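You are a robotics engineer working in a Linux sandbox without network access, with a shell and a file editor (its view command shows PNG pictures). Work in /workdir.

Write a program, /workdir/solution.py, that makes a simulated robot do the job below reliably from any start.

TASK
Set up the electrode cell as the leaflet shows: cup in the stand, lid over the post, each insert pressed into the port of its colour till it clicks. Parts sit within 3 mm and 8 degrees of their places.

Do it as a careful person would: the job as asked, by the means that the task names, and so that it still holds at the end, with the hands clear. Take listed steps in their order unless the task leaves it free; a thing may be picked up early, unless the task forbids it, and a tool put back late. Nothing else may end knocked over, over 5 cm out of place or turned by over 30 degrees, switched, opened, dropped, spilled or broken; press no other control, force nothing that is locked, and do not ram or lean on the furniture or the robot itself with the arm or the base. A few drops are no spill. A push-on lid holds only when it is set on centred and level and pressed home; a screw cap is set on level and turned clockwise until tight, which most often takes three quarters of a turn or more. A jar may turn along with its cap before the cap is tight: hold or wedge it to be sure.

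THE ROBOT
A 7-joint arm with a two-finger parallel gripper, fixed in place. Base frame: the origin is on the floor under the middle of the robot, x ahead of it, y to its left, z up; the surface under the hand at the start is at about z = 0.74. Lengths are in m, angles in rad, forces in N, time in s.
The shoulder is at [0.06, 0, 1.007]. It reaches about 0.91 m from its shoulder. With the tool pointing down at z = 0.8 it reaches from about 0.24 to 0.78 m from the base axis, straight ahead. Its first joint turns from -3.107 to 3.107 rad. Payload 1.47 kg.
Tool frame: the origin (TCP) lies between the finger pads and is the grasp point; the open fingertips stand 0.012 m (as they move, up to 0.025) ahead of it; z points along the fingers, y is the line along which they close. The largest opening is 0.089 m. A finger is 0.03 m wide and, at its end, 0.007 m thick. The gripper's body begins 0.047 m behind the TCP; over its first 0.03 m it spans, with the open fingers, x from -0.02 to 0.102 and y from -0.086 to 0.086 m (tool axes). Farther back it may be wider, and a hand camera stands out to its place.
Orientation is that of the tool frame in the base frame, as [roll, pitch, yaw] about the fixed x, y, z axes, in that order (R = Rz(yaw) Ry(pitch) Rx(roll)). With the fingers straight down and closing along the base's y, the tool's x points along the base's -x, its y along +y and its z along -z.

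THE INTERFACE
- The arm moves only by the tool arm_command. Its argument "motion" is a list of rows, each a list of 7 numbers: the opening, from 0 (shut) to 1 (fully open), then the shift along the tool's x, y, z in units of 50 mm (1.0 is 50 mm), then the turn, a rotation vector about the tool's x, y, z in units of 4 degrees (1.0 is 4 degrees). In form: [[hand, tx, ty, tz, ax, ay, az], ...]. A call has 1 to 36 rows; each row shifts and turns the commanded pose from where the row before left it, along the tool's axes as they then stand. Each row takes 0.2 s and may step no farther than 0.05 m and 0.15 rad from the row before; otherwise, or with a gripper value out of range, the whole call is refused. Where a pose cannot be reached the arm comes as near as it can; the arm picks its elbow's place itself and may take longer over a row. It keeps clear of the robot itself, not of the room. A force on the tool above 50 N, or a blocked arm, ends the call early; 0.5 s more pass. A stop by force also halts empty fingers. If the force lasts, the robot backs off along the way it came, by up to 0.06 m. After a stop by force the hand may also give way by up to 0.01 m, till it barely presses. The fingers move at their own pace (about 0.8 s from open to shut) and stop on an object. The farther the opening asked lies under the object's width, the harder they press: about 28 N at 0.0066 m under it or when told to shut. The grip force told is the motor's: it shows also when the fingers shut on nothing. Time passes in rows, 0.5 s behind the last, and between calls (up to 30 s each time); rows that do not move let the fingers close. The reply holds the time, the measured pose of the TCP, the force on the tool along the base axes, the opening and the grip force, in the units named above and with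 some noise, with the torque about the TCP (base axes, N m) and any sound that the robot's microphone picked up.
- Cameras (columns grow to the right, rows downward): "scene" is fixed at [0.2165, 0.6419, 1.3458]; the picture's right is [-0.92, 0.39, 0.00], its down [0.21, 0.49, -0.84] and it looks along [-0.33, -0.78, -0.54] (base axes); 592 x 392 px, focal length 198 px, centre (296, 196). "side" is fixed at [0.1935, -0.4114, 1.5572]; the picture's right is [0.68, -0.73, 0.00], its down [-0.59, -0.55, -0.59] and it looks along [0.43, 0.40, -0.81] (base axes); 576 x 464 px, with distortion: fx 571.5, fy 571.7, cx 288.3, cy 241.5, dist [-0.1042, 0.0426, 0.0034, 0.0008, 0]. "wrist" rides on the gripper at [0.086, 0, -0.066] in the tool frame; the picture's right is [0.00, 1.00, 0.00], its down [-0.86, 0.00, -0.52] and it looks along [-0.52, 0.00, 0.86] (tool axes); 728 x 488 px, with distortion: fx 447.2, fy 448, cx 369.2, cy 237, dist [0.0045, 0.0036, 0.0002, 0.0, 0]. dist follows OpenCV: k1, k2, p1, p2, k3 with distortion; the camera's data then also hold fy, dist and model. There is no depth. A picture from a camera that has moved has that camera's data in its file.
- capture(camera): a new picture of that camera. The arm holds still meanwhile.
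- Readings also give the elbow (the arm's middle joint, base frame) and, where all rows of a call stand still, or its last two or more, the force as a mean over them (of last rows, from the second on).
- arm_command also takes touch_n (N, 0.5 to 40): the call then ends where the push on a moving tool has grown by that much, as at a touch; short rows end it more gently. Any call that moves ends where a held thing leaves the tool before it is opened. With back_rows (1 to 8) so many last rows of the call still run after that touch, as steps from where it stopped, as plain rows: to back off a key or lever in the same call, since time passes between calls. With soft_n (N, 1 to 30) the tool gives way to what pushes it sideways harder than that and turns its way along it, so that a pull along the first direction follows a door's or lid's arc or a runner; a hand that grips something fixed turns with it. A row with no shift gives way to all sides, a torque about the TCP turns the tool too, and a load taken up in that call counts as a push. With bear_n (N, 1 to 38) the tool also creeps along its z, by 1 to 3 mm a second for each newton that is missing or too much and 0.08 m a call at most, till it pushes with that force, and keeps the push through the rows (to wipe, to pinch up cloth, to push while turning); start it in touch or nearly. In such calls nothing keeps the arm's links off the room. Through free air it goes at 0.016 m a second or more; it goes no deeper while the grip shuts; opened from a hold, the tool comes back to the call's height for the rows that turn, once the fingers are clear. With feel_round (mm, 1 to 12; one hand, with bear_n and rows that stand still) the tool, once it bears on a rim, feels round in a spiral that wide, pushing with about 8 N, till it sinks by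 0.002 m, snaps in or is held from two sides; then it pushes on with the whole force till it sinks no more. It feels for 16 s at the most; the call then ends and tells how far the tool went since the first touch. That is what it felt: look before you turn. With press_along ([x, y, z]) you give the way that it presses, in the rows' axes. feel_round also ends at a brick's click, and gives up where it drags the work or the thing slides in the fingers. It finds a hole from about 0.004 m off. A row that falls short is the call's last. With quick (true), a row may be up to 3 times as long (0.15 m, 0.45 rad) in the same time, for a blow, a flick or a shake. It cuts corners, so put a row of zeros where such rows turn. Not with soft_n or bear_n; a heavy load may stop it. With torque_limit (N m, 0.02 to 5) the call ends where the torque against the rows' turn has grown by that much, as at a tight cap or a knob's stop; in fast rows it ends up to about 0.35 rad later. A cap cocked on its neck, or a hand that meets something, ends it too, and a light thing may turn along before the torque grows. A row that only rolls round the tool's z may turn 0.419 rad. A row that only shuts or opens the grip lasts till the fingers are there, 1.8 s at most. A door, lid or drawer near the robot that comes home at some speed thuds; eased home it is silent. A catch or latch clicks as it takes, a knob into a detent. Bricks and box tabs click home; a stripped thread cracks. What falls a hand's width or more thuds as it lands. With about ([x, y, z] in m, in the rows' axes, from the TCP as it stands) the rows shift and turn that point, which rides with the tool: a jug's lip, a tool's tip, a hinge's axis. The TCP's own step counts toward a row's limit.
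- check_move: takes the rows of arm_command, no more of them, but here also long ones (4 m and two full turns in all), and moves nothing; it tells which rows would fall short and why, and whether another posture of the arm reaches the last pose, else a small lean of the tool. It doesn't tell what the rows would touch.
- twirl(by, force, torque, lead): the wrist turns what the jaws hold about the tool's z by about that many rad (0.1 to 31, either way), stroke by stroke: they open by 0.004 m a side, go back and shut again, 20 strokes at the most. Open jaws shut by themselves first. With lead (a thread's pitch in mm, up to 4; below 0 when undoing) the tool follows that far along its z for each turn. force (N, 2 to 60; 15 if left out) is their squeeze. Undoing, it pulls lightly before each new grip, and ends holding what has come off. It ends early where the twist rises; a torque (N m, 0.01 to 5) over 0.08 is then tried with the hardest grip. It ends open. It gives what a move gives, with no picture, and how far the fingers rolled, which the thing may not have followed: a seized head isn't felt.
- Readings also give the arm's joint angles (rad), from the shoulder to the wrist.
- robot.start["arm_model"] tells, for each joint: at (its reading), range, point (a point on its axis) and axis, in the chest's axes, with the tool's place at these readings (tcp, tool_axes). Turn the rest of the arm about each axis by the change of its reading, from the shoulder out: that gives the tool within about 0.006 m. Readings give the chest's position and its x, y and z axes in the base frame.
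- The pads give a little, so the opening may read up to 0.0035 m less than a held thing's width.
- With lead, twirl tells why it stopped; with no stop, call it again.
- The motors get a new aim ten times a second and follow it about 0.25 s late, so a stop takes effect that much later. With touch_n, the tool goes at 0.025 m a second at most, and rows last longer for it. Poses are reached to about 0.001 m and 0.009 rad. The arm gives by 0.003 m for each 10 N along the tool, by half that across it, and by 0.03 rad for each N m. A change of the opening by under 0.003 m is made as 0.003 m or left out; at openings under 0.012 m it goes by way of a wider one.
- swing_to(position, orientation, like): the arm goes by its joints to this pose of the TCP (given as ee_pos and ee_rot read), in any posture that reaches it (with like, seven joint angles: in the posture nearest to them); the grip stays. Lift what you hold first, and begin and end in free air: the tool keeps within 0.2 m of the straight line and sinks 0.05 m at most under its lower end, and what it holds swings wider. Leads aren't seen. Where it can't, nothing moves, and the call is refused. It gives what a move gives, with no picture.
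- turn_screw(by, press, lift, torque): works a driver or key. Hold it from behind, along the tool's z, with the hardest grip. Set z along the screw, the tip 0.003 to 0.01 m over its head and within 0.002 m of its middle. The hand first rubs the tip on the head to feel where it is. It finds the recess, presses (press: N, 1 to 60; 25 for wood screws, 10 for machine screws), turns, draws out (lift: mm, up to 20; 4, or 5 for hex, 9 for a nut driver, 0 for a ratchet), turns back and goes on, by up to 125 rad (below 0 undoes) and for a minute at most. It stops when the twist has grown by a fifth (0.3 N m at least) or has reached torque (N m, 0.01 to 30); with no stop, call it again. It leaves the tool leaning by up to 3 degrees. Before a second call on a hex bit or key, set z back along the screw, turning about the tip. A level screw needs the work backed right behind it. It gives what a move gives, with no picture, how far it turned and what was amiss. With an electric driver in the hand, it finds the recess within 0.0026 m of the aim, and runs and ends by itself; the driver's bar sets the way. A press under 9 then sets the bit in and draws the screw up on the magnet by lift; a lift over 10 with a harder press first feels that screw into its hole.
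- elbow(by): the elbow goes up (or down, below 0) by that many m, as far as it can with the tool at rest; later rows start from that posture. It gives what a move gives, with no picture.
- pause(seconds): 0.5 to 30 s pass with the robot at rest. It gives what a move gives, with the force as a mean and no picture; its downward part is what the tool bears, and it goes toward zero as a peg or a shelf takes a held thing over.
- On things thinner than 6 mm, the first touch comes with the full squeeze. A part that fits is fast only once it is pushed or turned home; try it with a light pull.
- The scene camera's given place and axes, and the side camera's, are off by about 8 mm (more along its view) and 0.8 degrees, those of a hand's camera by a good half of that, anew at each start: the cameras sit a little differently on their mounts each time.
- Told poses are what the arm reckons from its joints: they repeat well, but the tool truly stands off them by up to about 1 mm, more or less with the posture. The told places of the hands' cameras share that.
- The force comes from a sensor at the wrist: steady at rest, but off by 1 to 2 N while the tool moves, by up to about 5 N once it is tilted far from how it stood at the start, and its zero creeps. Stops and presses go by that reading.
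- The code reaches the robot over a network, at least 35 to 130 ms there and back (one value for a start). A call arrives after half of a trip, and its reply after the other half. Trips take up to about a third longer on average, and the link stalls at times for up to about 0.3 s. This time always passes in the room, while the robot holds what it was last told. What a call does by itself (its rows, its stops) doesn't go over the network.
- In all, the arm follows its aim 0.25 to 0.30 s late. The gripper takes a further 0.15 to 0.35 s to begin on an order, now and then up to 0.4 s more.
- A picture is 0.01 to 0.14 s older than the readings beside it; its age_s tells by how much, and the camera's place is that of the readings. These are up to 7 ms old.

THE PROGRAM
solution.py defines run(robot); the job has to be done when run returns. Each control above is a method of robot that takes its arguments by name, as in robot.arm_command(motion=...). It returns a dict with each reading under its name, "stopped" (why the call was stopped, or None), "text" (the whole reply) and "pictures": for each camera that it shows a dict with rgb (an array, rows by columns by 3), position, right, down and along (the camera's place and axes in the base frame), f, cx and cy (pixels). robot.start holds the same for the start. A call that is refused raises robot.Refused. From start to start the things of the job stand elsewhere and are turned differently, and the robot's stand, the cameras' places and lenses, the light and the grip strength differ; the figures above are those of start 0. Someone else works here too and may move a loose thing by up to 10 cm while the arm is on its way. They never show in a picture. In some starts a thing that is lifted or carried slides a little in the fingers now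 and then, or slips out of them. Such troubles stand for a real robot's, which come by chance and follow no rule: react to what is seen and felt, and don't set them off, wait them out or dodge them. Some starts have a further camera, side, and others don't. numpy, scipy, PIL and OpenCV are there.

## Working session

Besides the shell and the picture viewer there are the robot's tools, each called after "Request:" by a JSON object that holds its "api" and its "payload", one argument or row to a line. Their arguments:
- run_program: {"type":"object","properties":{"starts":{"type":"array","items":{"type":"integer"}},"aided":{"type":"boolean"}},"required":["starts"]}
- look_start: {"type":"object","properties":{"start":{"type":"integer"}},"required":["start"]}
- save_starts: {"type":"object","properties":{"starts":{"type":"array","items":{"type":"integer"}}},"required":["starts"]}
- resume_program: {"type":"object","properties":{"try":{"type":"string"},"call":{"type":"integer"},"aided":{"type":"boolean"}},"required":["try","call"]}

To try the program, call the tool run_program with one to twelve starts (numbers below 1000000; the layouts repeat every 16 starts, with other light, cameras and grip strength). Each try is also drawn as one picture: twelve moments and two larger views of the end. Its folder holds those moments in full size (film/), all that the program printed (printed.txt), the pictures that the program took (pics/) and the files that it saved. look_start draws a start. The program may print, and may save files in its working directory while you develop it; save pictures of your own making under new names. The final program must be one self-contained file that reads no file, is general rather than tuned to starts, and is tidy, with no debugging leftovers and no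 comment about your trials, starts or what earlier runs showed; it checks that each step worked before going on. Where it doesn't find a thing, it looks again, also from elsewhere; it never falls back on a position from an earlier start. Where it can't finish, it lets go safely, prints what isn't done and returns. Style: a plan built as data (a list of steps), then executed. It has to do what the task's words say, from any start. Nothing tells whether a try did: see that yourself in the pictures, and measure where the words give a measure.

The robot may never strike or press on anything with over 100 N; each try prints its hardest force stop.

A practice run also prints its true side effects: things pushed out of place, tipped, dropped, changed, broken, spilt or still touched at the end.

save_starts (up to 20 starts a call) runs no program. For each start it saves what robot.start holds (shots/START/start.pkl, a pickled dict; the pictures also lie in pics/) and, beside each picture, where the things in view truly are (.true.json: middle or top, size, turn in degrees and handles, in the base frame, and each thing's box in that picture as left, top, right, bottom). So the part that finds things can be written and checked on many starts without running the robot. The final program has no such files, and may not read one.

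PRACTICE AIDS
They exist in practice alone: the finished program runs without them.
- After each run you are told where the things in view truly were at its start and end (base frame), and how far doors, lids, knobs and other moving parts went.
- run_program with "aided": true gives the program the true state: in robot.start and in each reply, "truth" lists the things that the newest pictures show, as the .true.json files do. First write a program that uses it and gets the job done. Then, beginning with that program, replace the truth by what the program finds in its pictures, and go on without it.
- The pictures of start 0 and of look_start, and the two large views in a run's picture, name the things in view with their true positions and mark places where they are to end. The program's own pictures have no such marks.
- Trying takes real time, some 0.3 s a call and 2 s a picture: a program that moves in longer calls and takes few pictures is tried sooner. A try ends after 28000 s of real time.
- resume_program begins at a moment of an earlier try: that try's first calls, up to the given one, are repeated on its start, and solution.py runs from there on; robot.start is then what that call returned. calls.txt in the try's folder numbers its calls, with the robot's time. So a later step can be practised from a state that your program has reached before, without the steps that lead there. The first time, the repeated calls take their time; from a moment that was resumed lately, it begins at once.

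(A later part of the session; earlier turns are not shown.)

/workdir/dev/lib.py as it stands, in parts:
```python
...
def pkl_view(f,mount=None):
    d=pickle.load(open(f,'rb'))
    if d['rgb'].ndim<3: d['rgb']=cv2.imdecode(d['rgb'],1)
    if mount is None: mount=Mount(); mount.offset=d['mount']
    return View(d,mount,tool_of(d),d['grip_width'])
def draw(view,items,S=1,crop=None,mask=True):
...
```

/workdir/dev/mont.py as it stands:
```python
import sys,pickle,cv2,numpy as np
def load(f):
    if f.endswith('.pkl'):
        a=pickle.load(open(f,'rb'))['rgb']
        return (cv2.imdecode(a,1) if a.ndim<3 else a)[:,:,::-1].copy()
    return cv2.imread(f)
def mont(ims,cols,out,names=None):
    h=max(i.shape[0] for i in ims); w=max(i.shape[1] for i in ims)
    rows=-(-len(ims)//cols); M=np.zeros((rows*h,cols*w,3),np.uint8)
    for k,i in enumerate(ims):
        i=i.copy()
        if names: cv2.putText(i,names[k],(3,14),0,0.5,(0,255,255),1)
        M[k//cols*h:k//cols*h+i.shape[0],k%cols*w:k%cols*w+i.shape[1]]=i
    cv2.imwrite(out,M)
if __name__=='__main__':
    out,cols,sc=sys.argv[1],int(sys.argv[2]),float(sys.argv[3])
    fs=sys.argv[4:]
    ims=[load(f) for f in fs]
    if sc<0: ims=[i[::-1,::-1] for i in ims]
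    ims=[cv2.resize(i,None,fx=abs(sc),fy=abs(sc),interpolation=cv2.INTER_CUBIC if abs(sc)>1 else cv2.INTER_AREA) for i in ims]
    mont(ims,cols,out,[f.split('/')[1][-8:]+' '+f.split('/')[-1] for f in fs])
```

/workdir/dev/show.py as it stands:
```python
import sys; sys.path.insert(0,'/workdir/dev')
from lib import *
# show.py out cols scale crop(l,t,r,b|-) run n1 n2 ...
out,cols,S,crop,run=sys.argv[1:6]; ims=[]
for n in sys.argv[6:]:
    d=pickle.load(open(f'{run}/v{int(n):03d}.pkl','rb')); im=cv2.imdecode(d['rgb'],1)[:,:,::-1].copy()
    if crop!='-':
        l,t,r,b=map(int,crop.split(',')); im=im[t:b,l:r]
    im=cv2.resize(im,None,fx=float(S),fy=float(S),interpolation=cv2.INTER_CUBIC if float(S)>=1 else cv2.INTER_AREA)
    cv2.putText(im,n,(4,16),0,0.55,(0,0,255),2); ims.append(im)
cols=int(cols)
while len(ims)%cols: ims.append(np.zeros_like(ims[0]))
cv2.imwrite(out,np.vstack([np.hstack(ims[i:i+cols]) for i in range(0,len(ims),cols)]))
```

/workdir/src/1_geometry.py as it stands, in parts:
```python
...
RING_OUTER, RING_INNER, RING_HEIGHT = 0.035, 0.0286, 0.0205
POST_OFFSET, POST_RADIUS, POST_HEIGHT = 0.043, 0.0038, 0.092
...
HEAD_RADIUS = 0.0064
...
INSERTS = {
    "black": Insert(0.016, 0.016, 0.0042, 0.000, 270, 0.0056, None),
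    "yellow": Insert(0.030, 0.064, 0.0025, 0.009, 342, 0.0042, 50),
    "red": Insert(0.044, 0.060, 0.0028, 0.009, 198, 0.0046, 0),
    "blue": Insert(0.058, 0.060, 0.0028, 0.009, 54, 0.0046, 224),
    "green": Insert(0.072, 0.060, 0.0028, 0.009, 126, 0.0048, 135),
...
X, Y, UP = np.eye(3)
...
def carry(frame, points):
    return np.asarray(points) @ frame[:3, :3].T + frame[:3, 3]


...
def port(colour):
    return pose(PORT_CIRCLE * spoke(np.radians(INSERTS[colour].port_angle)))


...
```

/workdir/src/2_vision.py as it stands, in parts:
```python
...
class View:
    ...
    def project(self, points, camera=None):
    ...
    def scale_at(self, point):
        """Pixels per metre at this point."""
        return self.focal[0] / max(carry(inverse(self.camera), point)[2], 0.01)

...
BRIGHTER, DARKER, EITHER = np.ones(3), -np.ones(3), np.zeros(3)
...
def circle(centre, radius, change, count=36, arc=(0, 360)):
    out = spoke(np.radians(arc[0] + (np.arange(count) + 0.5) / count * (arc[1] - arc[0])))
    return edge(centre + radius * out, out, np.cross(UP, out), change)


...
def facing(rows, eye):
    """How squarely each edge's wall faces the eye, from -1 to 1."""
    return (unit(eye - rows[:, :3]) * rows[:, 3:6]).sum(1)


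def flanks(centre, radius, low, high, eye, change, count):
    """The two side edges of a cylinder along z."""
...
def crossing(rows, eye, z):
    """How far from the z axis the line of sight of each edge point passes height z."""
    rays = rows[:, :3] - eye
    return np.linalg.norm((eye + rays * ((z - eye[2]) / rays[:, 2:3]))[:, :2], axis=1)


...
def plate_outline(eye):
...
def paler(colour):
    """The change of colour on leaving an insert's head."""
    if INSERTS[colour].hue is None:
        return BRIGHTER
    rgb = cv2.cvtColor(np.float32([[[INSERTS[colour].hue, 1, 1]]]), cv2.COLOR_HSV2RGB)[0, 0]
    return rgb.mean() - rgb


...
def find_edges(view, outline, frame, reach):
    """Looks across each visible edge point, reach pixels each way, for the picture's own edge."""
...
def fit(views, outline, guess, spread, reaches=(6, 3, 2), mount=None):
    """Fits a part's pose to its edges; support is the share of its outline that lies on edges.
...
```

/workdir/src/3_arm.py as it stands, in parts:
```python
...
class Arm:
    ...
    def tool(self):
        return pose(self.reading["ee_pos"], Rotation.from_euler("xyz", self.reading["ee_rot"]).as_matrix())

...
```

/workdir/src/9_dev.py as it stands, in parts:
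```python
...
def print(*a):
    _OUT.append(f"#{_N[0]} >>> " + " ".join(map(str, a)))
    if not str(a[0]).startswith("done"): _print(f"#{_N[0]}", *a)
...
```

```bash
cd /workdir; sed -n '/^#5[0-9] plan pick lid/,/lid was not found/p' runs/007_start3/notes.txt | grep -v 'track\|search' | cut -c1-230 | head -40; ls runs/007_start3 | tr '\n' ' '
```

```text
#57 plan pick lid [0.0 0.0 11.2] h90.0 z[0.000 0.000] 0.244 (0.19 0.92)
  .58 t103.7 arm_c 3  p[0.7113, -0.0645, 0.8871] F[-0.2, -0.2, 0.11] w0.0718 g0.1 j7 0.035 
  .59 t106.5 arm_c 11  p[0.5914, 0.2344, 0.8924] F[-1.14, -0.03, 0.21] w0.0718 g0.0 j7 0.251 
  .60 t107.7 arm_c 3  p[0.5907, 0.2356, 0.8937] F[-0.71, -0.02, -0.1] w0.0718 g0.0 j7 0.255 
  .61 t111.5 arm_c 16 ['touch_n=8'] p[0.5911, 0.235, 0.8244] F[-0.83, -0.04, 0.13] w0.0718 g0.0 j7 0.188 
#62 plan pick lid [-0.0 0.0 11.2] h90.0 z[0.000 0.000] 0.241 (0.19 0.92)
#62 approach ['lid'] (-0.21 0.55 0.35) 0.245
  .63 t112.8 arm_c 3  p[0.5911, 0.2351, 0.8246] F[-0.83, -0.1, 0.11] w0.0718 g0.0 j7 0.188 
  .64 t116.5 arm_c 15 ['touch_n=4'] p[0.6068, 0.2339, 0.7777] F[-0.72, 0.26, 0.31] w0.0718 g0.0 j7 0.134 
  .65 t118.8 arm_c 3  p[0.6065, 0.2337, 0.7778] F[-0.9, 0.11, 0.41] w0.0581 g27.4 j7 0.136 
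  .66 t120.8 arm_c 7  p[0.6066, 0.2337, 0.8172] F[-0.97, 0.09, -0.7] w0.0581 g27.9 j7 0.178 
#67 hold lid moved (0.54 0.64 0.54) (0.12 0.20 0.66) [-1.5 -0.5 11.2] h89.3 z[0.002 -0.004] s0.95/320
  .68 t122.5 arm_c 5  p[0.6061, 0.2338, 0.9082] F[-0.99, -0.02, -0.13] w0.0581 g27.9 j7 0.257 
  .69 t124.5 arm_c 10  p[0.6809, 0.0237, 0.9023] F[-0.1, -0.1, 0.1] w0.0 g22.4 j7 0.356 {'stopped in row 6': 'the held thing left the tool; the commanded pose is now the measured o'}
#69 >>> lid over the post: the hand was stopped on its way: stopped in row 6: the held thing left the tool; the commanded pose is now the measured one
  .70 t126.5 arm_c 3  p[0.6809, 0.0235, 0.9026] F[-0.24, 0.08, 0.1] w0.0725 g0.1 j7 0.358 
#70 plan pick lid [0.0 0.0 13.2] h-90.0 z[0.000 0.000] 1.051 (0.10 -1.53)
  .71 t131.7 arm_c 21  p[0.6811, 0.0242, 0.8873] F[0.21, -0.03, 0.09] w0.0725 g0.0 j7 -1.815 
  .72 t135.1 arm_c 14 ['touch_n=8'] p[0.6808, 0.0241, 0.8306] F[0.27, -0.12, 0.06] w0.0725 g0.1 j7 -1.85 
  .74 t136.6 arm_c 4  p[0.6806, 0.0235, 0.887] F[0.07, -0.07, 0.31] w0.0725 g0.2 j7 -1.813 
  .75 t140.6 arm_c 17  p[0.6656, 0.0241, 1.0281] F[-0.9, 0.02, 0.14] w0.0725 g0.2 j7 -0.36 
  .77 t144.0 arm_c 13  p[0.6778, 0.0095, 1.0283] F[0.22, 0.09, -0.62] w0.0725 g0.0 j7 -1.789 
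  .79 t149.5 arm_c 24  p[0.6787, 0.0388, 1.0283] F[-0.26, 0.32, 0.42] w0.0725 g0.0 j7 1.112 
  .81 t153.7 arm_c 17  p[0.6066, 0.3234, 1.0288] F[-0.72, 0.15, -0.21] w0.0725 g0.0 j7 -0.346 
  .83 t156.3 arm_c 9  p[0.6049, 0.0691, 1.0286] F[-0.94, -0.39, 0.12] w0.0725 g0.1 j7 -0.272 
  .85 t158.8 arm_c 9  p[0.6062, -0.1941, 1.0285] F[-0.51, -0.4, 0.4] w0.0725 g0.0 j7 -0.276 
  .87 t161.2 arm_c 8  p[0.6857, -0.3257, 1.0289] F[-0.61, 0.03, 0.24] w0.0725 g0.2 j7 -1.22 
  .89 t163.9 arm_c 10  p[0.7136, -0.0134, 1.0282] F[-0.19, 0.24, -0.41] w0.0725 g0.1 j7 -1.555 
  .91 t168.0 arm_c 17  p[0.6696, 0.311, 1.0288] F[-0.83, 0.29, 0.6] w0.0725 g0.1 j7 1.066 
  .93 t170.3 arm_c 8  p[0.504, 0.4819, 1.0289] F[-1.17, 0.37, 0.27] w0.0725 g0.2 j7 0.766 
  .94 t171.6 arm_c 3  p[0.5058, 0.482, 1.0281] F[-0.88, -0.06, 0.33] w0.0725 g0.0 j7 0.764 
  .96 t174.5 arm_c 11  p[0.4404, 0.1882, 1.0275] F[-0.66, -0.51, -0.35] w0.0725 g0.0 j7 0.016 
  .98 t178.4 arm_c 16  p[0.4394, -0.1085, 1.0279] F[-0.64, 0.03, 0.52] w0.0725 g0.0 j7 1.192 
  .100 t181.1 arm_c 10  p[0.4695, -0.4089, 1.0289] F[-0.58, -0.56, 0.7] w0.0725 g0.0 j7 0.595 
#101 >>> lid over the post: the lid was not found
calls.txt film film.png log.pkl notes.txt pics printed.txt solution.py v003.pkl v005.pkl v007.pkl v009.pkl v011.pkl v013.pkl v015.pkl v017.pkl v019.pkl v021.pkl v023.pkl v026.pkl v032.pkl v036.pkl v039.pkl v042.pkl v045.pkl v047.pkl v056.pkl v062.pkl v067.pkl v073.pkl v076.pkl v078.pkl v080.pkl v082.pkl v084.pkl v086.pkl v088.pkl v090.pkl v092.pkl v095.pkl v097.pkl v099.pkl v101.pkl v105.pkl v108.pkl v110.pkl v112.pkl v114.pkl v116.pkl v118.pkl v120.pkl v122.pkl 
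```

```bash
cd /workdir; python3 dev/show.py /tmp/a.png 3 0.72 - runs/007_start3 62 67 73 76 78 90
```

```text
(no output)
```

View /tmp/a.png

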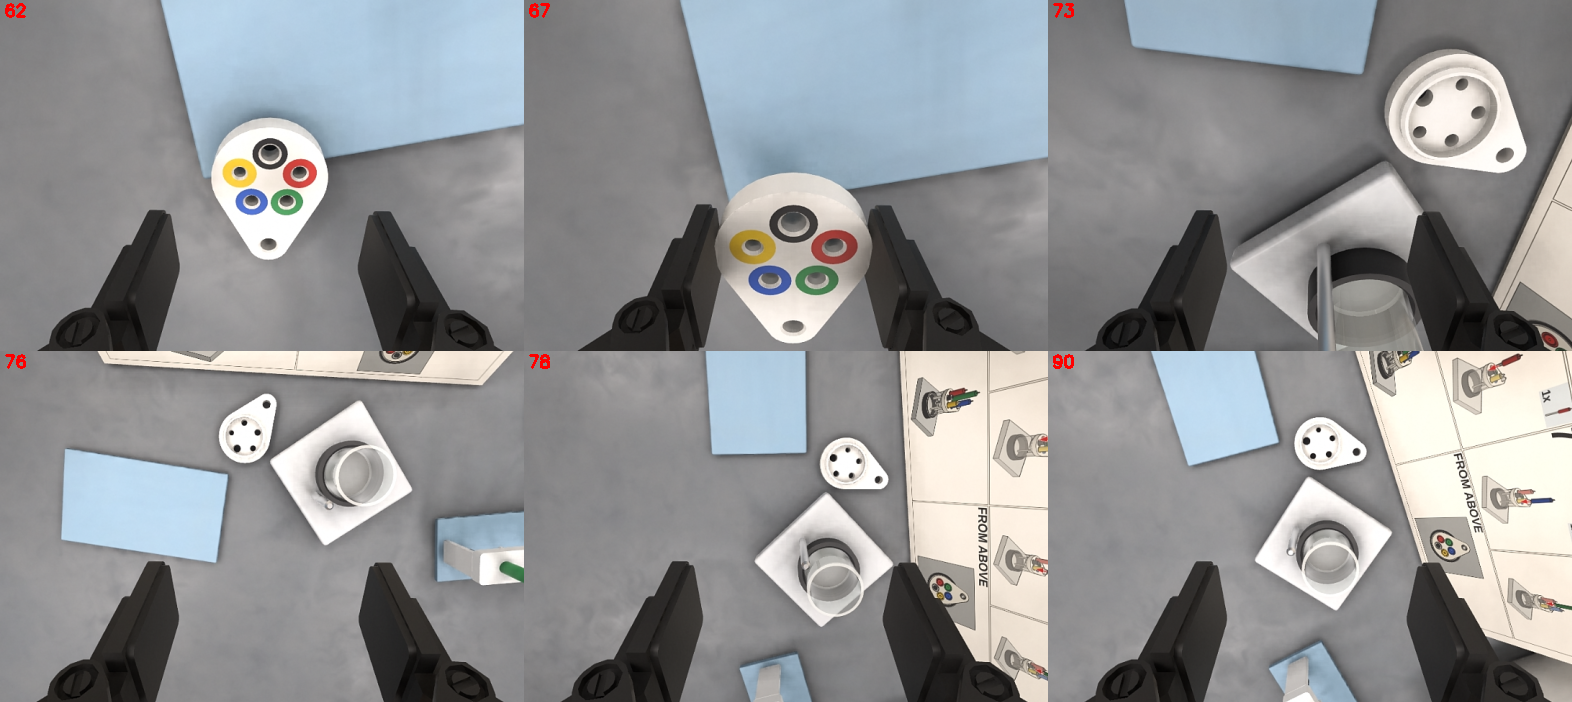

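```bash
cd /workdir; grep -v '^  \.' runs/007_start2/notes.txt | grep 'hold\|lower\|press\|>>>\|in place\|track red\|track yellow' | sed -n '16,75p' | cut -c1-150; sed -n '/^  .287/,/^#297 >>>/p' runs/007_start2/notes.txt | grep '^  \.' | cut -c1-150
```

```text
#84 >>> done: lid over the post
#93 hold black moved (-0.23 0.52 0.33) (2.42 0.50 0.000) [-0.7 0.1 29.1] h105.0 z[0.042 0.000] s0.89/62
#97 hold black moved (0.009 0.20 -0.46) (-0.15 0.08 -0.000) [-0.9 0.0 29.6] h105.0 z[0.040 -0.002] s0.90/62
#99 lower (0.51 -0.39 13.46) True
#102 lower (1.21 -0.39 13.66) (-1.42 -0.30 6.15)
#105 hold black moved (-0.21 -0.21 0.28) (-0.15 0.26 0.000) [-0.8 0.3 29.3] h105.0 z[0.039 -0.007] s0.72/64
#107 lower (0.08 -1.41 13.64) True
#110 lower (0.28 -0.41 13.64) (-0.57 0.89 6.06)
#113 hold black moved (0.18 -0.18 0.009) (0.24 -0.19 -0.000) [-0.6 0.2 29.3] h105.0 z[0.042 -0.002] s0.74/62
#116 lower (0.68 -0.41 13.89) True
#119 lower (1.08 -0.11 13.89) (-0.58 -0.39 6.14)
#122 hold black moved (-0.28 0.33 -0.11) (0.048 -0.22 0.000) [-1.0 0.4 29.4] h105.0 z[0.042 0.001] s0.76/62
#125 lower (0.36 0.57 7.49) True
#129 lower (-0.040 0.57 3.79) (-0.15 0.06 -0.14)
#130 lower (0.96 0.77 -0.71) True
#134 lower (1.06 0.77 -1.11) (-0.24 -0.69 7.25)
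#138 in place black True (-0.65 0.74 -0.84) (0.36 3.18 -0.000)
#138 >>> done: black insert in its port
#143 press black (1.51 0.18 3.57) True
#155 press black (2.21 0.38 1.77) (-0.72 -1.11 17.19) 1
#156 >>> done: black insert clicked home
#161 track yellow [559.3 -149.8 814.0] h0.0 z[0.000 -0.000] s0.97/75 [559.3 -149.8 814.0] h-0.0 z[0.000 -0.000] s0.97/75
#166 hold yellow moved (-0.46 -0.11 0.26) (0.10 0.20 0.000) [-0.3 0.5 42.6] h104.9 z[0.007 -0.006] s0.86/74
#172 hold yellow moved (-0.39 1.02 -0.06) (-0.30 -0.20 -0.000) [-1.4 0.6 42.6] h104.9 z[0.001 -0.004] s0.80/74
#174 lower (0.06 -0.72 0.10) True
#178 lower (0.56 -0.020 -0.20) (-0.07 0.33 7.06)
#182 track yellow [576.3 132.0 844.3] h8.2 z[-0.003 -0.001] s0.65/74 [576.2 132.0 844.2] h8.2 z[-0.001 -0.002] s0.62/74
#182 in place yellow True (-0.37 -0.12 0.68) (-0.040 -0.007 0.000)
#182 >>> done: yellow insert in its port
#185 track yellow [576.2 132.2 844.7] h8.3 z[0.007 -0.003] s0.68/74 [576.2 132.2 844.5] h8.3 z[0.008 -0.004] s0.66/74
#187 press yellow (0.006 -0.004 1.07) True
#201 press yellow (0.41 0.30 -0.43) (-0.61 0.31 17.86) 1
#202 >>> done: yellow insert clicked home
#208 track red [550.5 -115.8 814.1] h-0.0 z[-0.000 -0.001] s0.80/75 [550.5 -115.8 814.2] h-0.0 z[-0.001 -0.002] s0.80/75
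#213 hold red moved (-0.48 -0.27 0.42) (-0.45 0.11 0.000) [0.4 -0.5 53.5] h-74.9 z[0.004 0.007] s0.94/81
#217 hold red moved (1.09 -0.021 -0.35) (0.35 0.17 0.000) [0.1 0.5 53.8] h-74.9 z[-0.003 0.008] s0.71/85
#219 lower (0.53 -0.87 -0.21) True
#223 lower (0.83 -0.47 -0.41) (-0.19 -0.36 6.96)
#227 track red [547.4 127.3 842.4] h8.5 z[-0.028 -0.002] s0.69/74 [549.3 127.6 842.0] h8.5 z[-0.084 -0.011] s0.78/74
#227 in place red True (1.42 -0.24 -1.31) (0.05 -4.82 -0.000)
#227 >>> red insert in its port: the red does not sit as it should
#230 track red [549.2 128.0 842.0] h8.6 z[-0.084 -0.011] s0.69/74 [549.2 127.9 841.9] h8.6 z[-0.084 -0.011] s0.69/74
#235 hold red moved (-5.25 -0.10 -4.46) (0.72 -1.92 0.000) [-5.0 0.1 57.8] h-179.6 z[-0.038 0.011] s0.72/87
#239 hold red moved (0.19 0.15 0.86) (-0.19 0.61 0.000) [-4.8 -0.1 56.9] h-179.6 z[-0.027 0.007] s0.73/84
#241 lower (1.24 -0.27 39.64) True
#244 lower (1.24 -0.27 39.14) (-1.45 0.83 6.13)
#248 hold red moved (0.72 -0.08 0.66) (-0.11 0.55 -0.000) [-4.1 0.0 56.2] h-179.6 z[-0.018 0.006] s0.81/81
#250 lower (-1.61 0.05 -3.81) False
#250 lower (-1.61 0.05 -3.81) (-0.14 -0.29 0.99)
#254 hold red moved (1.69 -0.25 2.21) (-0.047 1.88 -0.000) [-2.5 0.3 54.0] h-179.6 z[0.015 0.005] s0.73/81
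#256 hold red moved (0.80 0.11 1.46) (0.019 1.20 -0.000) [-1.7 0.2 52.5] h-179.6 z[0.036 0.006] s0.82/77
#259 lower (0.14 -0.20 -0.91) True
#263 lower (0.14 -0.10 -1.11) (-1.70 -0.42 7.69)
#267 track red [549.1 126.9 842.8] h10.9 z[-0.014 -0.002] s0.68/74 [551.2 127.2 842.5] h10.9 z[-0.073 -0.013] s0.73/75
#267 in place red True (1.58 -0.31 -1.02) (0.09 -4.22 -0.000)
#267 >>> red insert in its port: the red does not sit as it should
#270 track red [551.2 127.6 842.3] h10.9 z[-0.073 -0.013] s0.69/74 [551.2 127.6 842.3] h10.9 z[-0.073 -0.013] s0.73/74
#275 hold red moved (-5.46 -0.14 -4.77) (0.62 -2.32 -0.000) [-5.6 0.1 58.5] h-179.9 z[-0.035 0.009] s0.70/84
#279 hold red moved (0.48 0.08 0.43) (-0.12 0.81 -0.000) [-5.2 0.1 58.0] h-179.9 z[-0.021 0.007] s0.77/84
#281 lower (0.77 -0.24 -3.02) True
  .287 t461.7 arm_c 8  p[0.5572, 0.129, 0.9475] F[-0.65, 0.44, 0.48] w0.0208 g0.0 j7 0.012 
  .289 t463.4 arm_c 3  p[0.5569, 0.1288, 0.9472] F[-0.41, 0.53, 0.4] w0.0056 g0.1 j7 0.012 
  .290 t464.7 arm_c 3  p[0.5462, 0.1277, 0.9455] F[-0.46, 0.48, 0.38] w0.0056 g0.0 j7 0.07 
  .291 t465.9 arm_c 3  p[0.5459, 0.1282, 0.9468] F[-0.37, 0.74, 0.27] w0.0056 g0.1 j7 0.077 
  .293 t467.3 arm_c 3  p[0.5442, 0.1279, 0.9457] F[-0.35, 0.64, 0.34] w0.0056 g0.0 j7 0.089 
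  .295 t468.7 arm_c 3  p[0.5433, 0.1274, 0.9457] F[-0.29, 0.51, 0.36] w0.0056 g0.1 j7 0.089 
  .296 t471.8 arm_c 16 ['touch_n=3.5'] p[0.5441, 0.128, 0.9147] F[-0.7, 0.7, 1.1] w0.0048 g0.1 j7 0.077 {'stopped in row 13': 'the force on the tool c
  .297 t473.4 arm_c 5  p[0.5438, 0.1278, 0.9444] F[-0.85, 0.52, 0.18] w0.0056 g0.1 j7 0.089 
```

```bash
cd /workdir; grep -v '^  \.' runs/007_start12/notes.txt | grep 'hold\|lower\|press\|>>>\|in place\|track red' | sed -n '14,62p' | cut -c1-150
```

```text
#87 >>> done: lid over the post
#96 hold black moved (0.38 0.45 -0.59) (2.73 0.72 -0.000) [-0.7 -0.5 29.7] h105.1 z[0.051 0.000] s1.00/62
#100 hold black moved (0.13 -0.55 0.53) (0.33 -0.005 -0.000) [-0.1 -0.5 29.2] h105.1 z[0.056 0.002] s0.94/62
#102 lower (0.34 -0.66 0.66) True
#107 lower (0.24 -0.56 0.26) (-0.68 -0.050 6.74)
#111 in place black True (-0.62 0.17 0.45) (2.24 1.57 -0.000)
#111 >>> done: black insert in its port
#116 press black (0.28 -0.59 1.68) True
#125 press black (0.18 -0.39 0.18) (-0.93 -0.10 9.55) 1
#126 >>> done: black insert clicked home
#136 hold yellow moved (0.74 -0.48 0.16) (0.28 0.67 0.000) [1.1 -0.6 35.4] h105.0 z[0.009 -0.011] s0.86/73
#140 hold yellow moved (-0.36 0.09 -0.60) (-0.87 -0.36 0.000) [0.9 -0.3 36.0] h105.0 z[-0.007 -0.009] s0.88/67
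#142 lower (0.13 0.99 5.35) True
#147 lower (0.33 0.79 4.45) (-0.58 -0.81 6.25)
#151 hold yellow moved (0.07 0.50 -0.36) (-0.60 -0.32 -0.000) [0.4 -0.4 36.3] h105.0 z[-0.019 -0.007] s0.84/67
#155 hold yellow moved (-1.25 1.47 -0.75) (-1.26 -0.49 0.000) [-1.3 0.4 37.1] h105.0 z[-0.042 -0.004] s0.82/68
#159 hold yellow moved (0.049 -0.46 0.10) (0.66 0.21 -0.000) [-0.9 0.4 37.0] h105.0 z[-0.030 -0.005] s0.87/68
#161 lower (-0.52 0.07 3.87) True
#166 lower (-1.12 -0.030 -0.13) (-0.70 -0.49 3.29)
#167 lower (-1.02 -0.030 -0.63) True
#171 lower (-0.82 0.17 -0.53) (-1.68 -0.72 6.17)
#175 in place yellow True (0.32 -0.30 1.21) (0.34 -0.84 -0.000)
#175 >>> done: yellow insert in its port
#181 press yellow (-0.24 -0.21 0.21) True
#204 press yellow (-0.44 -0.71 -1.69) (-0.67 -0.60 24.50) 1
#205 >>> done: yellow insert clicked home
#210 track red [694.2 -106.3 814.8] h-0.0 z[-0.001 0.002] s0.99/74 [694.2 -106.3 814.8] h-0.0 z[-0.001 0.002] s0.99/74
#215 hold red moved (0.15 -0.23 -0.09) (-0.19 0.62 0.000) [-4.7 0.1 53.6] h-74.8 z[0.142 0.012] s0.92/79
#219 hold red moved (0.19 0.32 -0.29) (0.18 -0.026 0.000) [-4.5 0.4 53.9] h-74.8 z[0.139 0.011] s0.89/80
#221 hold red moved (0.07 -0.14 0.11) (0.06 -0.07 0.000) [-4.6 0.4 53.8] h-74.8 z[0.139 0.009] s0.85/80
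#223 lower (0.60 -0.64 0.30) True
#228 lower (0.40 -0.74 0.10) (0.15 0.29 6.96)
#232 track red [727.9 101.6 844.3] h-82.8 z[0.003 -0.003] s0.63/76 [728.2 103.7 843.4] h-82.8 z[-0.006 -0.070] s0.70/76
#232 in place red True (-2.18 0.36 0.27) (0.85 4.07 0.000)
#232 >>> red insert in its port: the red does not sit as it should
#235 track red [728.1 104.2 843.8] h-82.8 z[-0.007 -0.070] s0.74/74 [728.1 104.1 843.8] h-82.8 z[-0.007 -0.070] s0.77/74
#241 hold red moved (2.80 -0.71 0.007) (-1.49 -3.70 -0.049) [-6.5 0.0 52.6] h-14.5 z[0.212 0.013] s0.84/80
#243 hold red moved (-0.09 0.17 0.32) (-0.16 -0.09 0.000) [-6.3 0.2 52.3] h-14.4 z[0.215 0.015] s0.81/80
#245 lower (1.60 1.37 0.59) True
#249 lower (1.70 1.37 0.39) (-1.45 0.030 6.20)
#254 track red [729.5 103.4 844.2] h-84.3 z[-0.007 -0.003] s0.66/74 [729.7 105.3 843.5] h-84.3 z[-0.013 -0.057] s0.76/74
#254 in place red True (-1.99 0.91 0.25) (1.15 3.37 0.000)
#254 >>> red insert in its port: the red does not sit as it should
#257 track red [729.9 105.5 843.8] h-84.3 z[-0.013 -0.058] s0.77/74 [729.9 105.5 843.8] h-84.3 z[-0.014 -0.058] s0.76/74
#262 hold red moved (5.40 -1.31 -6.04) (-0.23 1.00 0.000) [-11.1 0.1 57.9] h-14.7 z[0.129 0.010] s0.73/83
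#266 hold red moved (-1.55 0.43 2.91) (-0.68 -2.30 0.000) [-9.1 0.2 55.2] h-14.6 z[0.170 0.011] s0.76/84
#270 hold red moved (-0.15 0.16 1.23) (-0.050 -0.55 -0.000) [-8.7 0.3 54.1] h-14.6 z[0.179 0.009] s0.71/82
#272 lower (0.05 -0.07 -1.67) True
#276 lower (-0.15 -0.17 -1.87) (-1.55 -0.62 6.62)
```

```bash
cd /workdir; cat > dev/ov.py <<'E'
import sys; sys.path.insert(0,'/workdir/dev')
from lib import *
def load(run,n):
    f=glob.glob(f'/workdir/runs/{run}/v{n:03d}.pkl')[0]; d=pickle.load(open(f,'rb')); return pkl_view(f),d['job'],d.get('truth')
def tile(ims,cols,out='/tmp/a.png'):
    h=max(i.shape[0] for i in ims); w=max(i.shape[1] for i in ims)
    ims=[cv2.copyMakeBorder(i,0,h-i.shape[0],0,w-i.shape[1],cv2.BORDER_CONSTANT) for i in ims]
    while len(ims)%cols: ims.append(np.zeros_like(ims[0]))
    cv2.imwrite(out,np.vstack([np.hstack(ims[i:i+cols]) for i in range(0,len(ims),cols)]))
E
cat > dev/t1.py <<'E'
from ov import *
ims=[]
for run,n,c in [('007_start2',227,'red'),('007_start12',232,'red'),('007_start1',113,'black'),('007_start2',182,'yellow')]:
    v,j,_=load(run,n); f=j['where']['lid']@port(c)
    ims.append(draw(v,[(partial(head_outline,c),f)],4,(315,180,425,350)))
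for run,n in [('007_start2',93),('007_start2',97),('007_start1',88),('007_start12',100)]:
    v,j,_=load(run,n)
    ims.append(draw(v,[(partial(insert_outline,'black'),v.tool@j['hold'])],4,(315,240,425,410)))
tile(ims,4)
E
cd dev; OMP_NUM_THREADS=1 python3 t1.py
```

```text
(no output)
```

View /tmp/a.png

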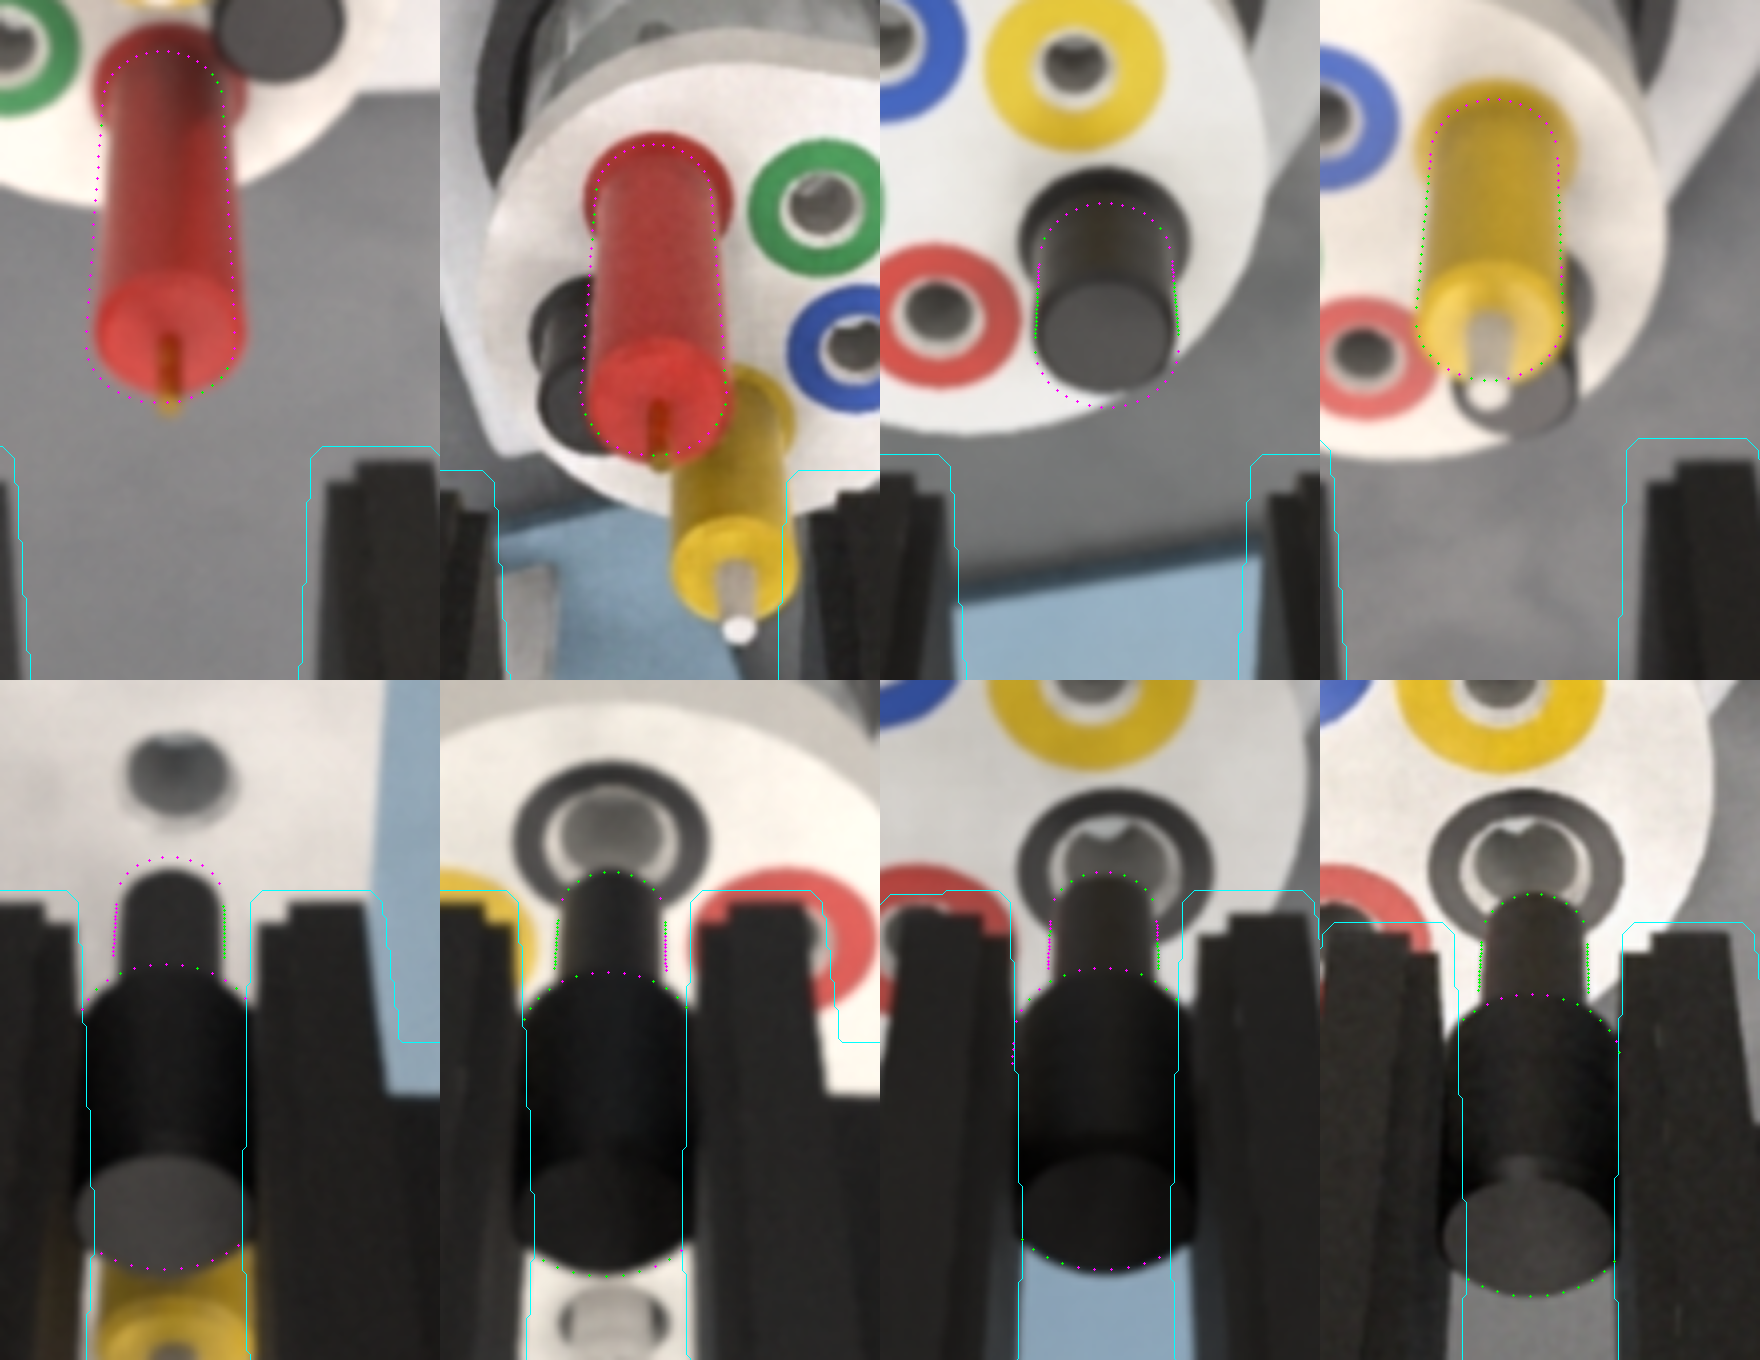

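```bash
cd /workdir; cat > dev/t_dims.py <<'E'
from ov import *
from collections import defaultdict
def resid(v,outline,frame,groups,reach=3):
    out={}
    for g,fn in groups.items():
        p,q,n,ok=find_edges(v,fn,frame,reach)
        if ok.sum()<4: continue
        w=carry(frame,p); r=((q-v.project(w))*n).sum(1)/np.array([v.scale_at(x) for x in w])*1e3
        out[g]=np.median(r[ok])
    return out
runs=sorted(os.path.basename(r) for r in glob.glob('/workdir/runs/'+sys.argv[1]))
acc=defaultdict(list)
for run in runs:
    prev=None
    for f in sorted(glob.glob(f'/workdir/runs/{run}/v*.pkl')):
        n=int(f[-7:-4]); v,j,tr=load(run,n)
        if j['held'] in INSERTS and prev!=j['held'] and (run,j['held']) not in acc:
            acc[run,j['held']]=[]
            c=j['held']; P=INSERTS[c]
            def arc(z,r,sg,ch): 
                return lambda e:(lambda C:C[sg*facing(C,e)/np.maximum(np.abs(facing(C,e)).max(),1e-6)>0.75])(circle(z*UP,r,ch,72))
            G={'stem':lambda e:flanks(0*UP,P.stem_radius,.003-P.stem,-.008,e,EITHER,14),'tip':arc(.001-P.stem,P.stem_radius,1,EITHER),
               'foot':arc(0,HEAD_RADIUS,1,paler(c)),'top':arc(P.head-.0005,HEAD_RADIUS,-1,EITHER),'flank':lambda e:flanks(0*UP,HEAD_RADIUS,.001,P.head-.001,e,paler(c),20)}
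            fr=fit([v],lambda e:np.vstack([G[k](e) for k in G]),v.tool@j['hold'],[.0005,.0005,.0005,.004,.004,1e-4],(4,3,2)).frame
            for k,r in resid(v,None,fr,G,4).items(): acc[c,k].append(r)
        prev=j['held']
        if 'stand' in j['where'] and not j['seated'] and n>24:
            fr=j['where']['stand'].copy(); fr[2,3]=0.7612
            s=fit([v],stand_outline,fr,[.003,.003,1e-5,1e-4,1e-4,.05],(5,3,3))
            if s.count<150 or s.support<.4: continue
            def side(near):
                def fn(e):
                    R=plate_outline(e); return R[(R[:,2]<-.01)==near]
                return fn
            def sel(C,fn): return lambda e:C[fn(C,e)]
            G={'far':side(False),'near':side(True),'ringtop':sel(circle(RING_HEIGHT*UP,RING_OUTER,BRIGHTER,60),lambda C,e:facing(C,e)<0),
               'ringfoot':sel(circle(0*UP,RING_OUTER,BRIGHTER,60),lambda C,e:facing(C,e)>.05),
               'lip':sel(circle((RING_HEIGHT-.001)*UP,RING_INNER,DARKER,60),lambda C,e:crossing(C,e,0)<RING_INNER-.002),
               'floor':sel(circle(0*UP,RING_INNER,DARKER,60),lambda C,e:crossing(C,e,RING_HEIGHT)<RING_INNER-.002),
               'post':lambda e:flanks(POST_OFFSET*Y,POST_RADIUS,.03,POST_HEIGHT-.005,e,EITHER,24)}
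            for k,r in resid(v,None,s.frame,G,4).items(): acc['stand',k].append(r)
for k in sorted(acc):
    if acc[k]: print(k,round(np.median(acc[k]),2),np.round(acc[k],2)[:14])
E
cd dev; OMP_NUM_THREADS=1 python3 t_dims.py '007*'; grep -h 'stock\|mount' ../runs/007_*/notes.txt | grep -v 'black\|yellow\|red\|blue\|green' | grep '^#2' | cut -c1-140; grep -h 'in place cup' -B3 ../runs/007_*/notes.txt | grep 'track' | cut -c1-90
```

```text
('black', 'foot') 0.1 [0.1  0.07 0.5 ]
('black', 'stem') -0.2 [-0.3 -0.2 -0.2]
('black', 'tip') -0.43 [-0.43 -0.49 -0.06]
('black', 'top') 0.01 [ 0.01  0.01 -0.02]
('red', 'flank') 0.02 [ 0.06 -0.02]
('red', 'foot') -0.03 [-0.07  0.02]
('red', 'stem') 0.16 [0.18 0.15]
('red', 'tip') 0.01 [0.01 0.01]
('red', 'top') -0.01 [-0.02  0.01]
('stand', 'far') -0.54 [-0.61 -0.63 -0.56 -0.48 -0.26 -0.36 -0.54 -0.47 -0.29 -0.42 -0.57 -0.82
 -0.41 -0.9 ]
('stand', 'floor') -0.18 [-0.15 -0.18 -0.15 -0.01 -0.18 -0.06 -0.14 -0.28 -0.05 -0.38 -0.37 -0.22
 -0.29 -0.35]
('stand', 'lip') -0.09 [-0.29 -0.09 -0.36 -0.09 -0.13 -0.27 -0.04 -0.06 -0.2  -0.03 -0.02 -0.06]
('stand', 'post') -0.05 [-0.08 -0.21  0.15 -0.05 -0.27 -0.38 -0.14 -0.09 -0.04  0.44  0.25  0.68
  0.02  0.04]
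('stand', 'ringfoot') -0.34 [-0.51 -0.4  -0.35 -0.2  -0.34 -0.48 -0.4  -0.46 -0.22 -0.2  -0.31 -0.24]
('stand', 'ringtop') -0.16 [-0.12 -0.2  -0.07 -0.15 -0.21 -0.14 -0.17 -0.16 -0.11 -0.12 -0.3  -0.3
 -0.07 -0.39]
('yellow', 'flank') 0.24 [0.13 0.35]
('yellow', 'foot') -0.0 [ 0.01 -0.01]
('yellow', 'stem') 0.03 [0.01 0.05]
('yellow', 'tip') -0.01 [-0.02 -0.01]
('yellow', 'top') 0.02 [0.01 0.04]
#23 mount [-0.2 -0.8 -1.6] h0.2 z[-0.004 -0.004] [514.7 237.1 765.7] h-28.8 z[0.000 0.002] s0.86/2768
#23 stock stand [606.4 98.1 759.9] h-114.2 z[-0.000 0.000] s0.97/222
#23 stock cup [513.7 423.0 814.1] h-0.7 z[-0.082 0.269] s1.00/144
#23 stock lid [515.3 238.5 768.2] h-28.9 z[-0.011 -0.006] s0.97/346
#23 mount [1.7 -3.8 -2.8] h0.0 z[-0.010 0.009] [714.1 234.3 766.6] h-125.0 z[0.000 -0.001] s0.99/2768
#23 stock stand None
#23 stock cup [718.0 329.2 817.9] h-0.0 z[0.004 -0.000] s1.00/144
#23 stock lid [713.7 234.4 766.5] h-125.1 z[0.007 0.003] s1.00/346
#23 mount [2.2 -1.4 -1.8] h0.1 z[0.009 0.006] [606.5 285.7 767.0] h-85.8 z[-0.002 0.003] s0.95/2768
#23 stock stand [561.3 135.9 757.4] h-170.5 z[0.000 0.000] s0.79/197
#23 stock cup [585.9 442.5 818.6] h-0.0 z[-0.002 0.002] s0.94/144
#23 stock lid [606.9 285.9 768.8] h-85.4 z[-0.030 0.021] s0.98/346
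#23 mount [-2.5 3.9 -7.4] h-0.4 z[0.007 -0.004] [609.0 233.5 766.4] h71.4 z[-0.299 0.032] s0.98/2768
#23 stock stand [711.5 -61.9 756.9] h-143.8 z[-0.000 0.000] s0.69/222
#23 stock cup [708.3 202.8 818.1] h0.0 z[-0.001 -0.003] s1.00/144
#23 stock lid [609.2 233.7 766.9] h71.3 z[-0.299 0.031] s0.98/346
#48 track stand [605.8 97.8 759.2] h-114.1 z[-0.000 0.000] s0.72/178 [605.9 97.8 759.2] h-
#48 track cup [606.2 97.7 831.2] h-15.2 z[-0.000 0.003] s0.94/144 [606.3 97.7 831.2] h-15.
#61 track stand [734.8 87.9 759.4] h-82.3 z[-0.000 -0.000] s0.79/177 [734.7 87.8 759.4] h-
#61 track cup [734.7 87.5 831.5] h0.2 z[0.000 -0.001] s0.97/144 [734.7 87.5 831.5] h0.2 z[
#57 track stand [562.1 135.2 759.8] h8.9 z[-0.000 -0.000] s0.71/178 [562.1 135.2 759.8] h8
#57 track cup [561.6 134.8 831.7] h59.7 z[-0.004 -0.001] s0.92/144 [561.6 134.8 831.7] h59
#56 track stand [711.1 -62.8 759.0] h36.6 z[-0.000 -0.000] s0.88/178 [711.1 -62.8 759.0] h
#56 track cup [711.8 -63.7 831.0] h-44.9 z[-0.001 0.000] s0.94/144 [711.8 -63.7 831.0] h-4
```

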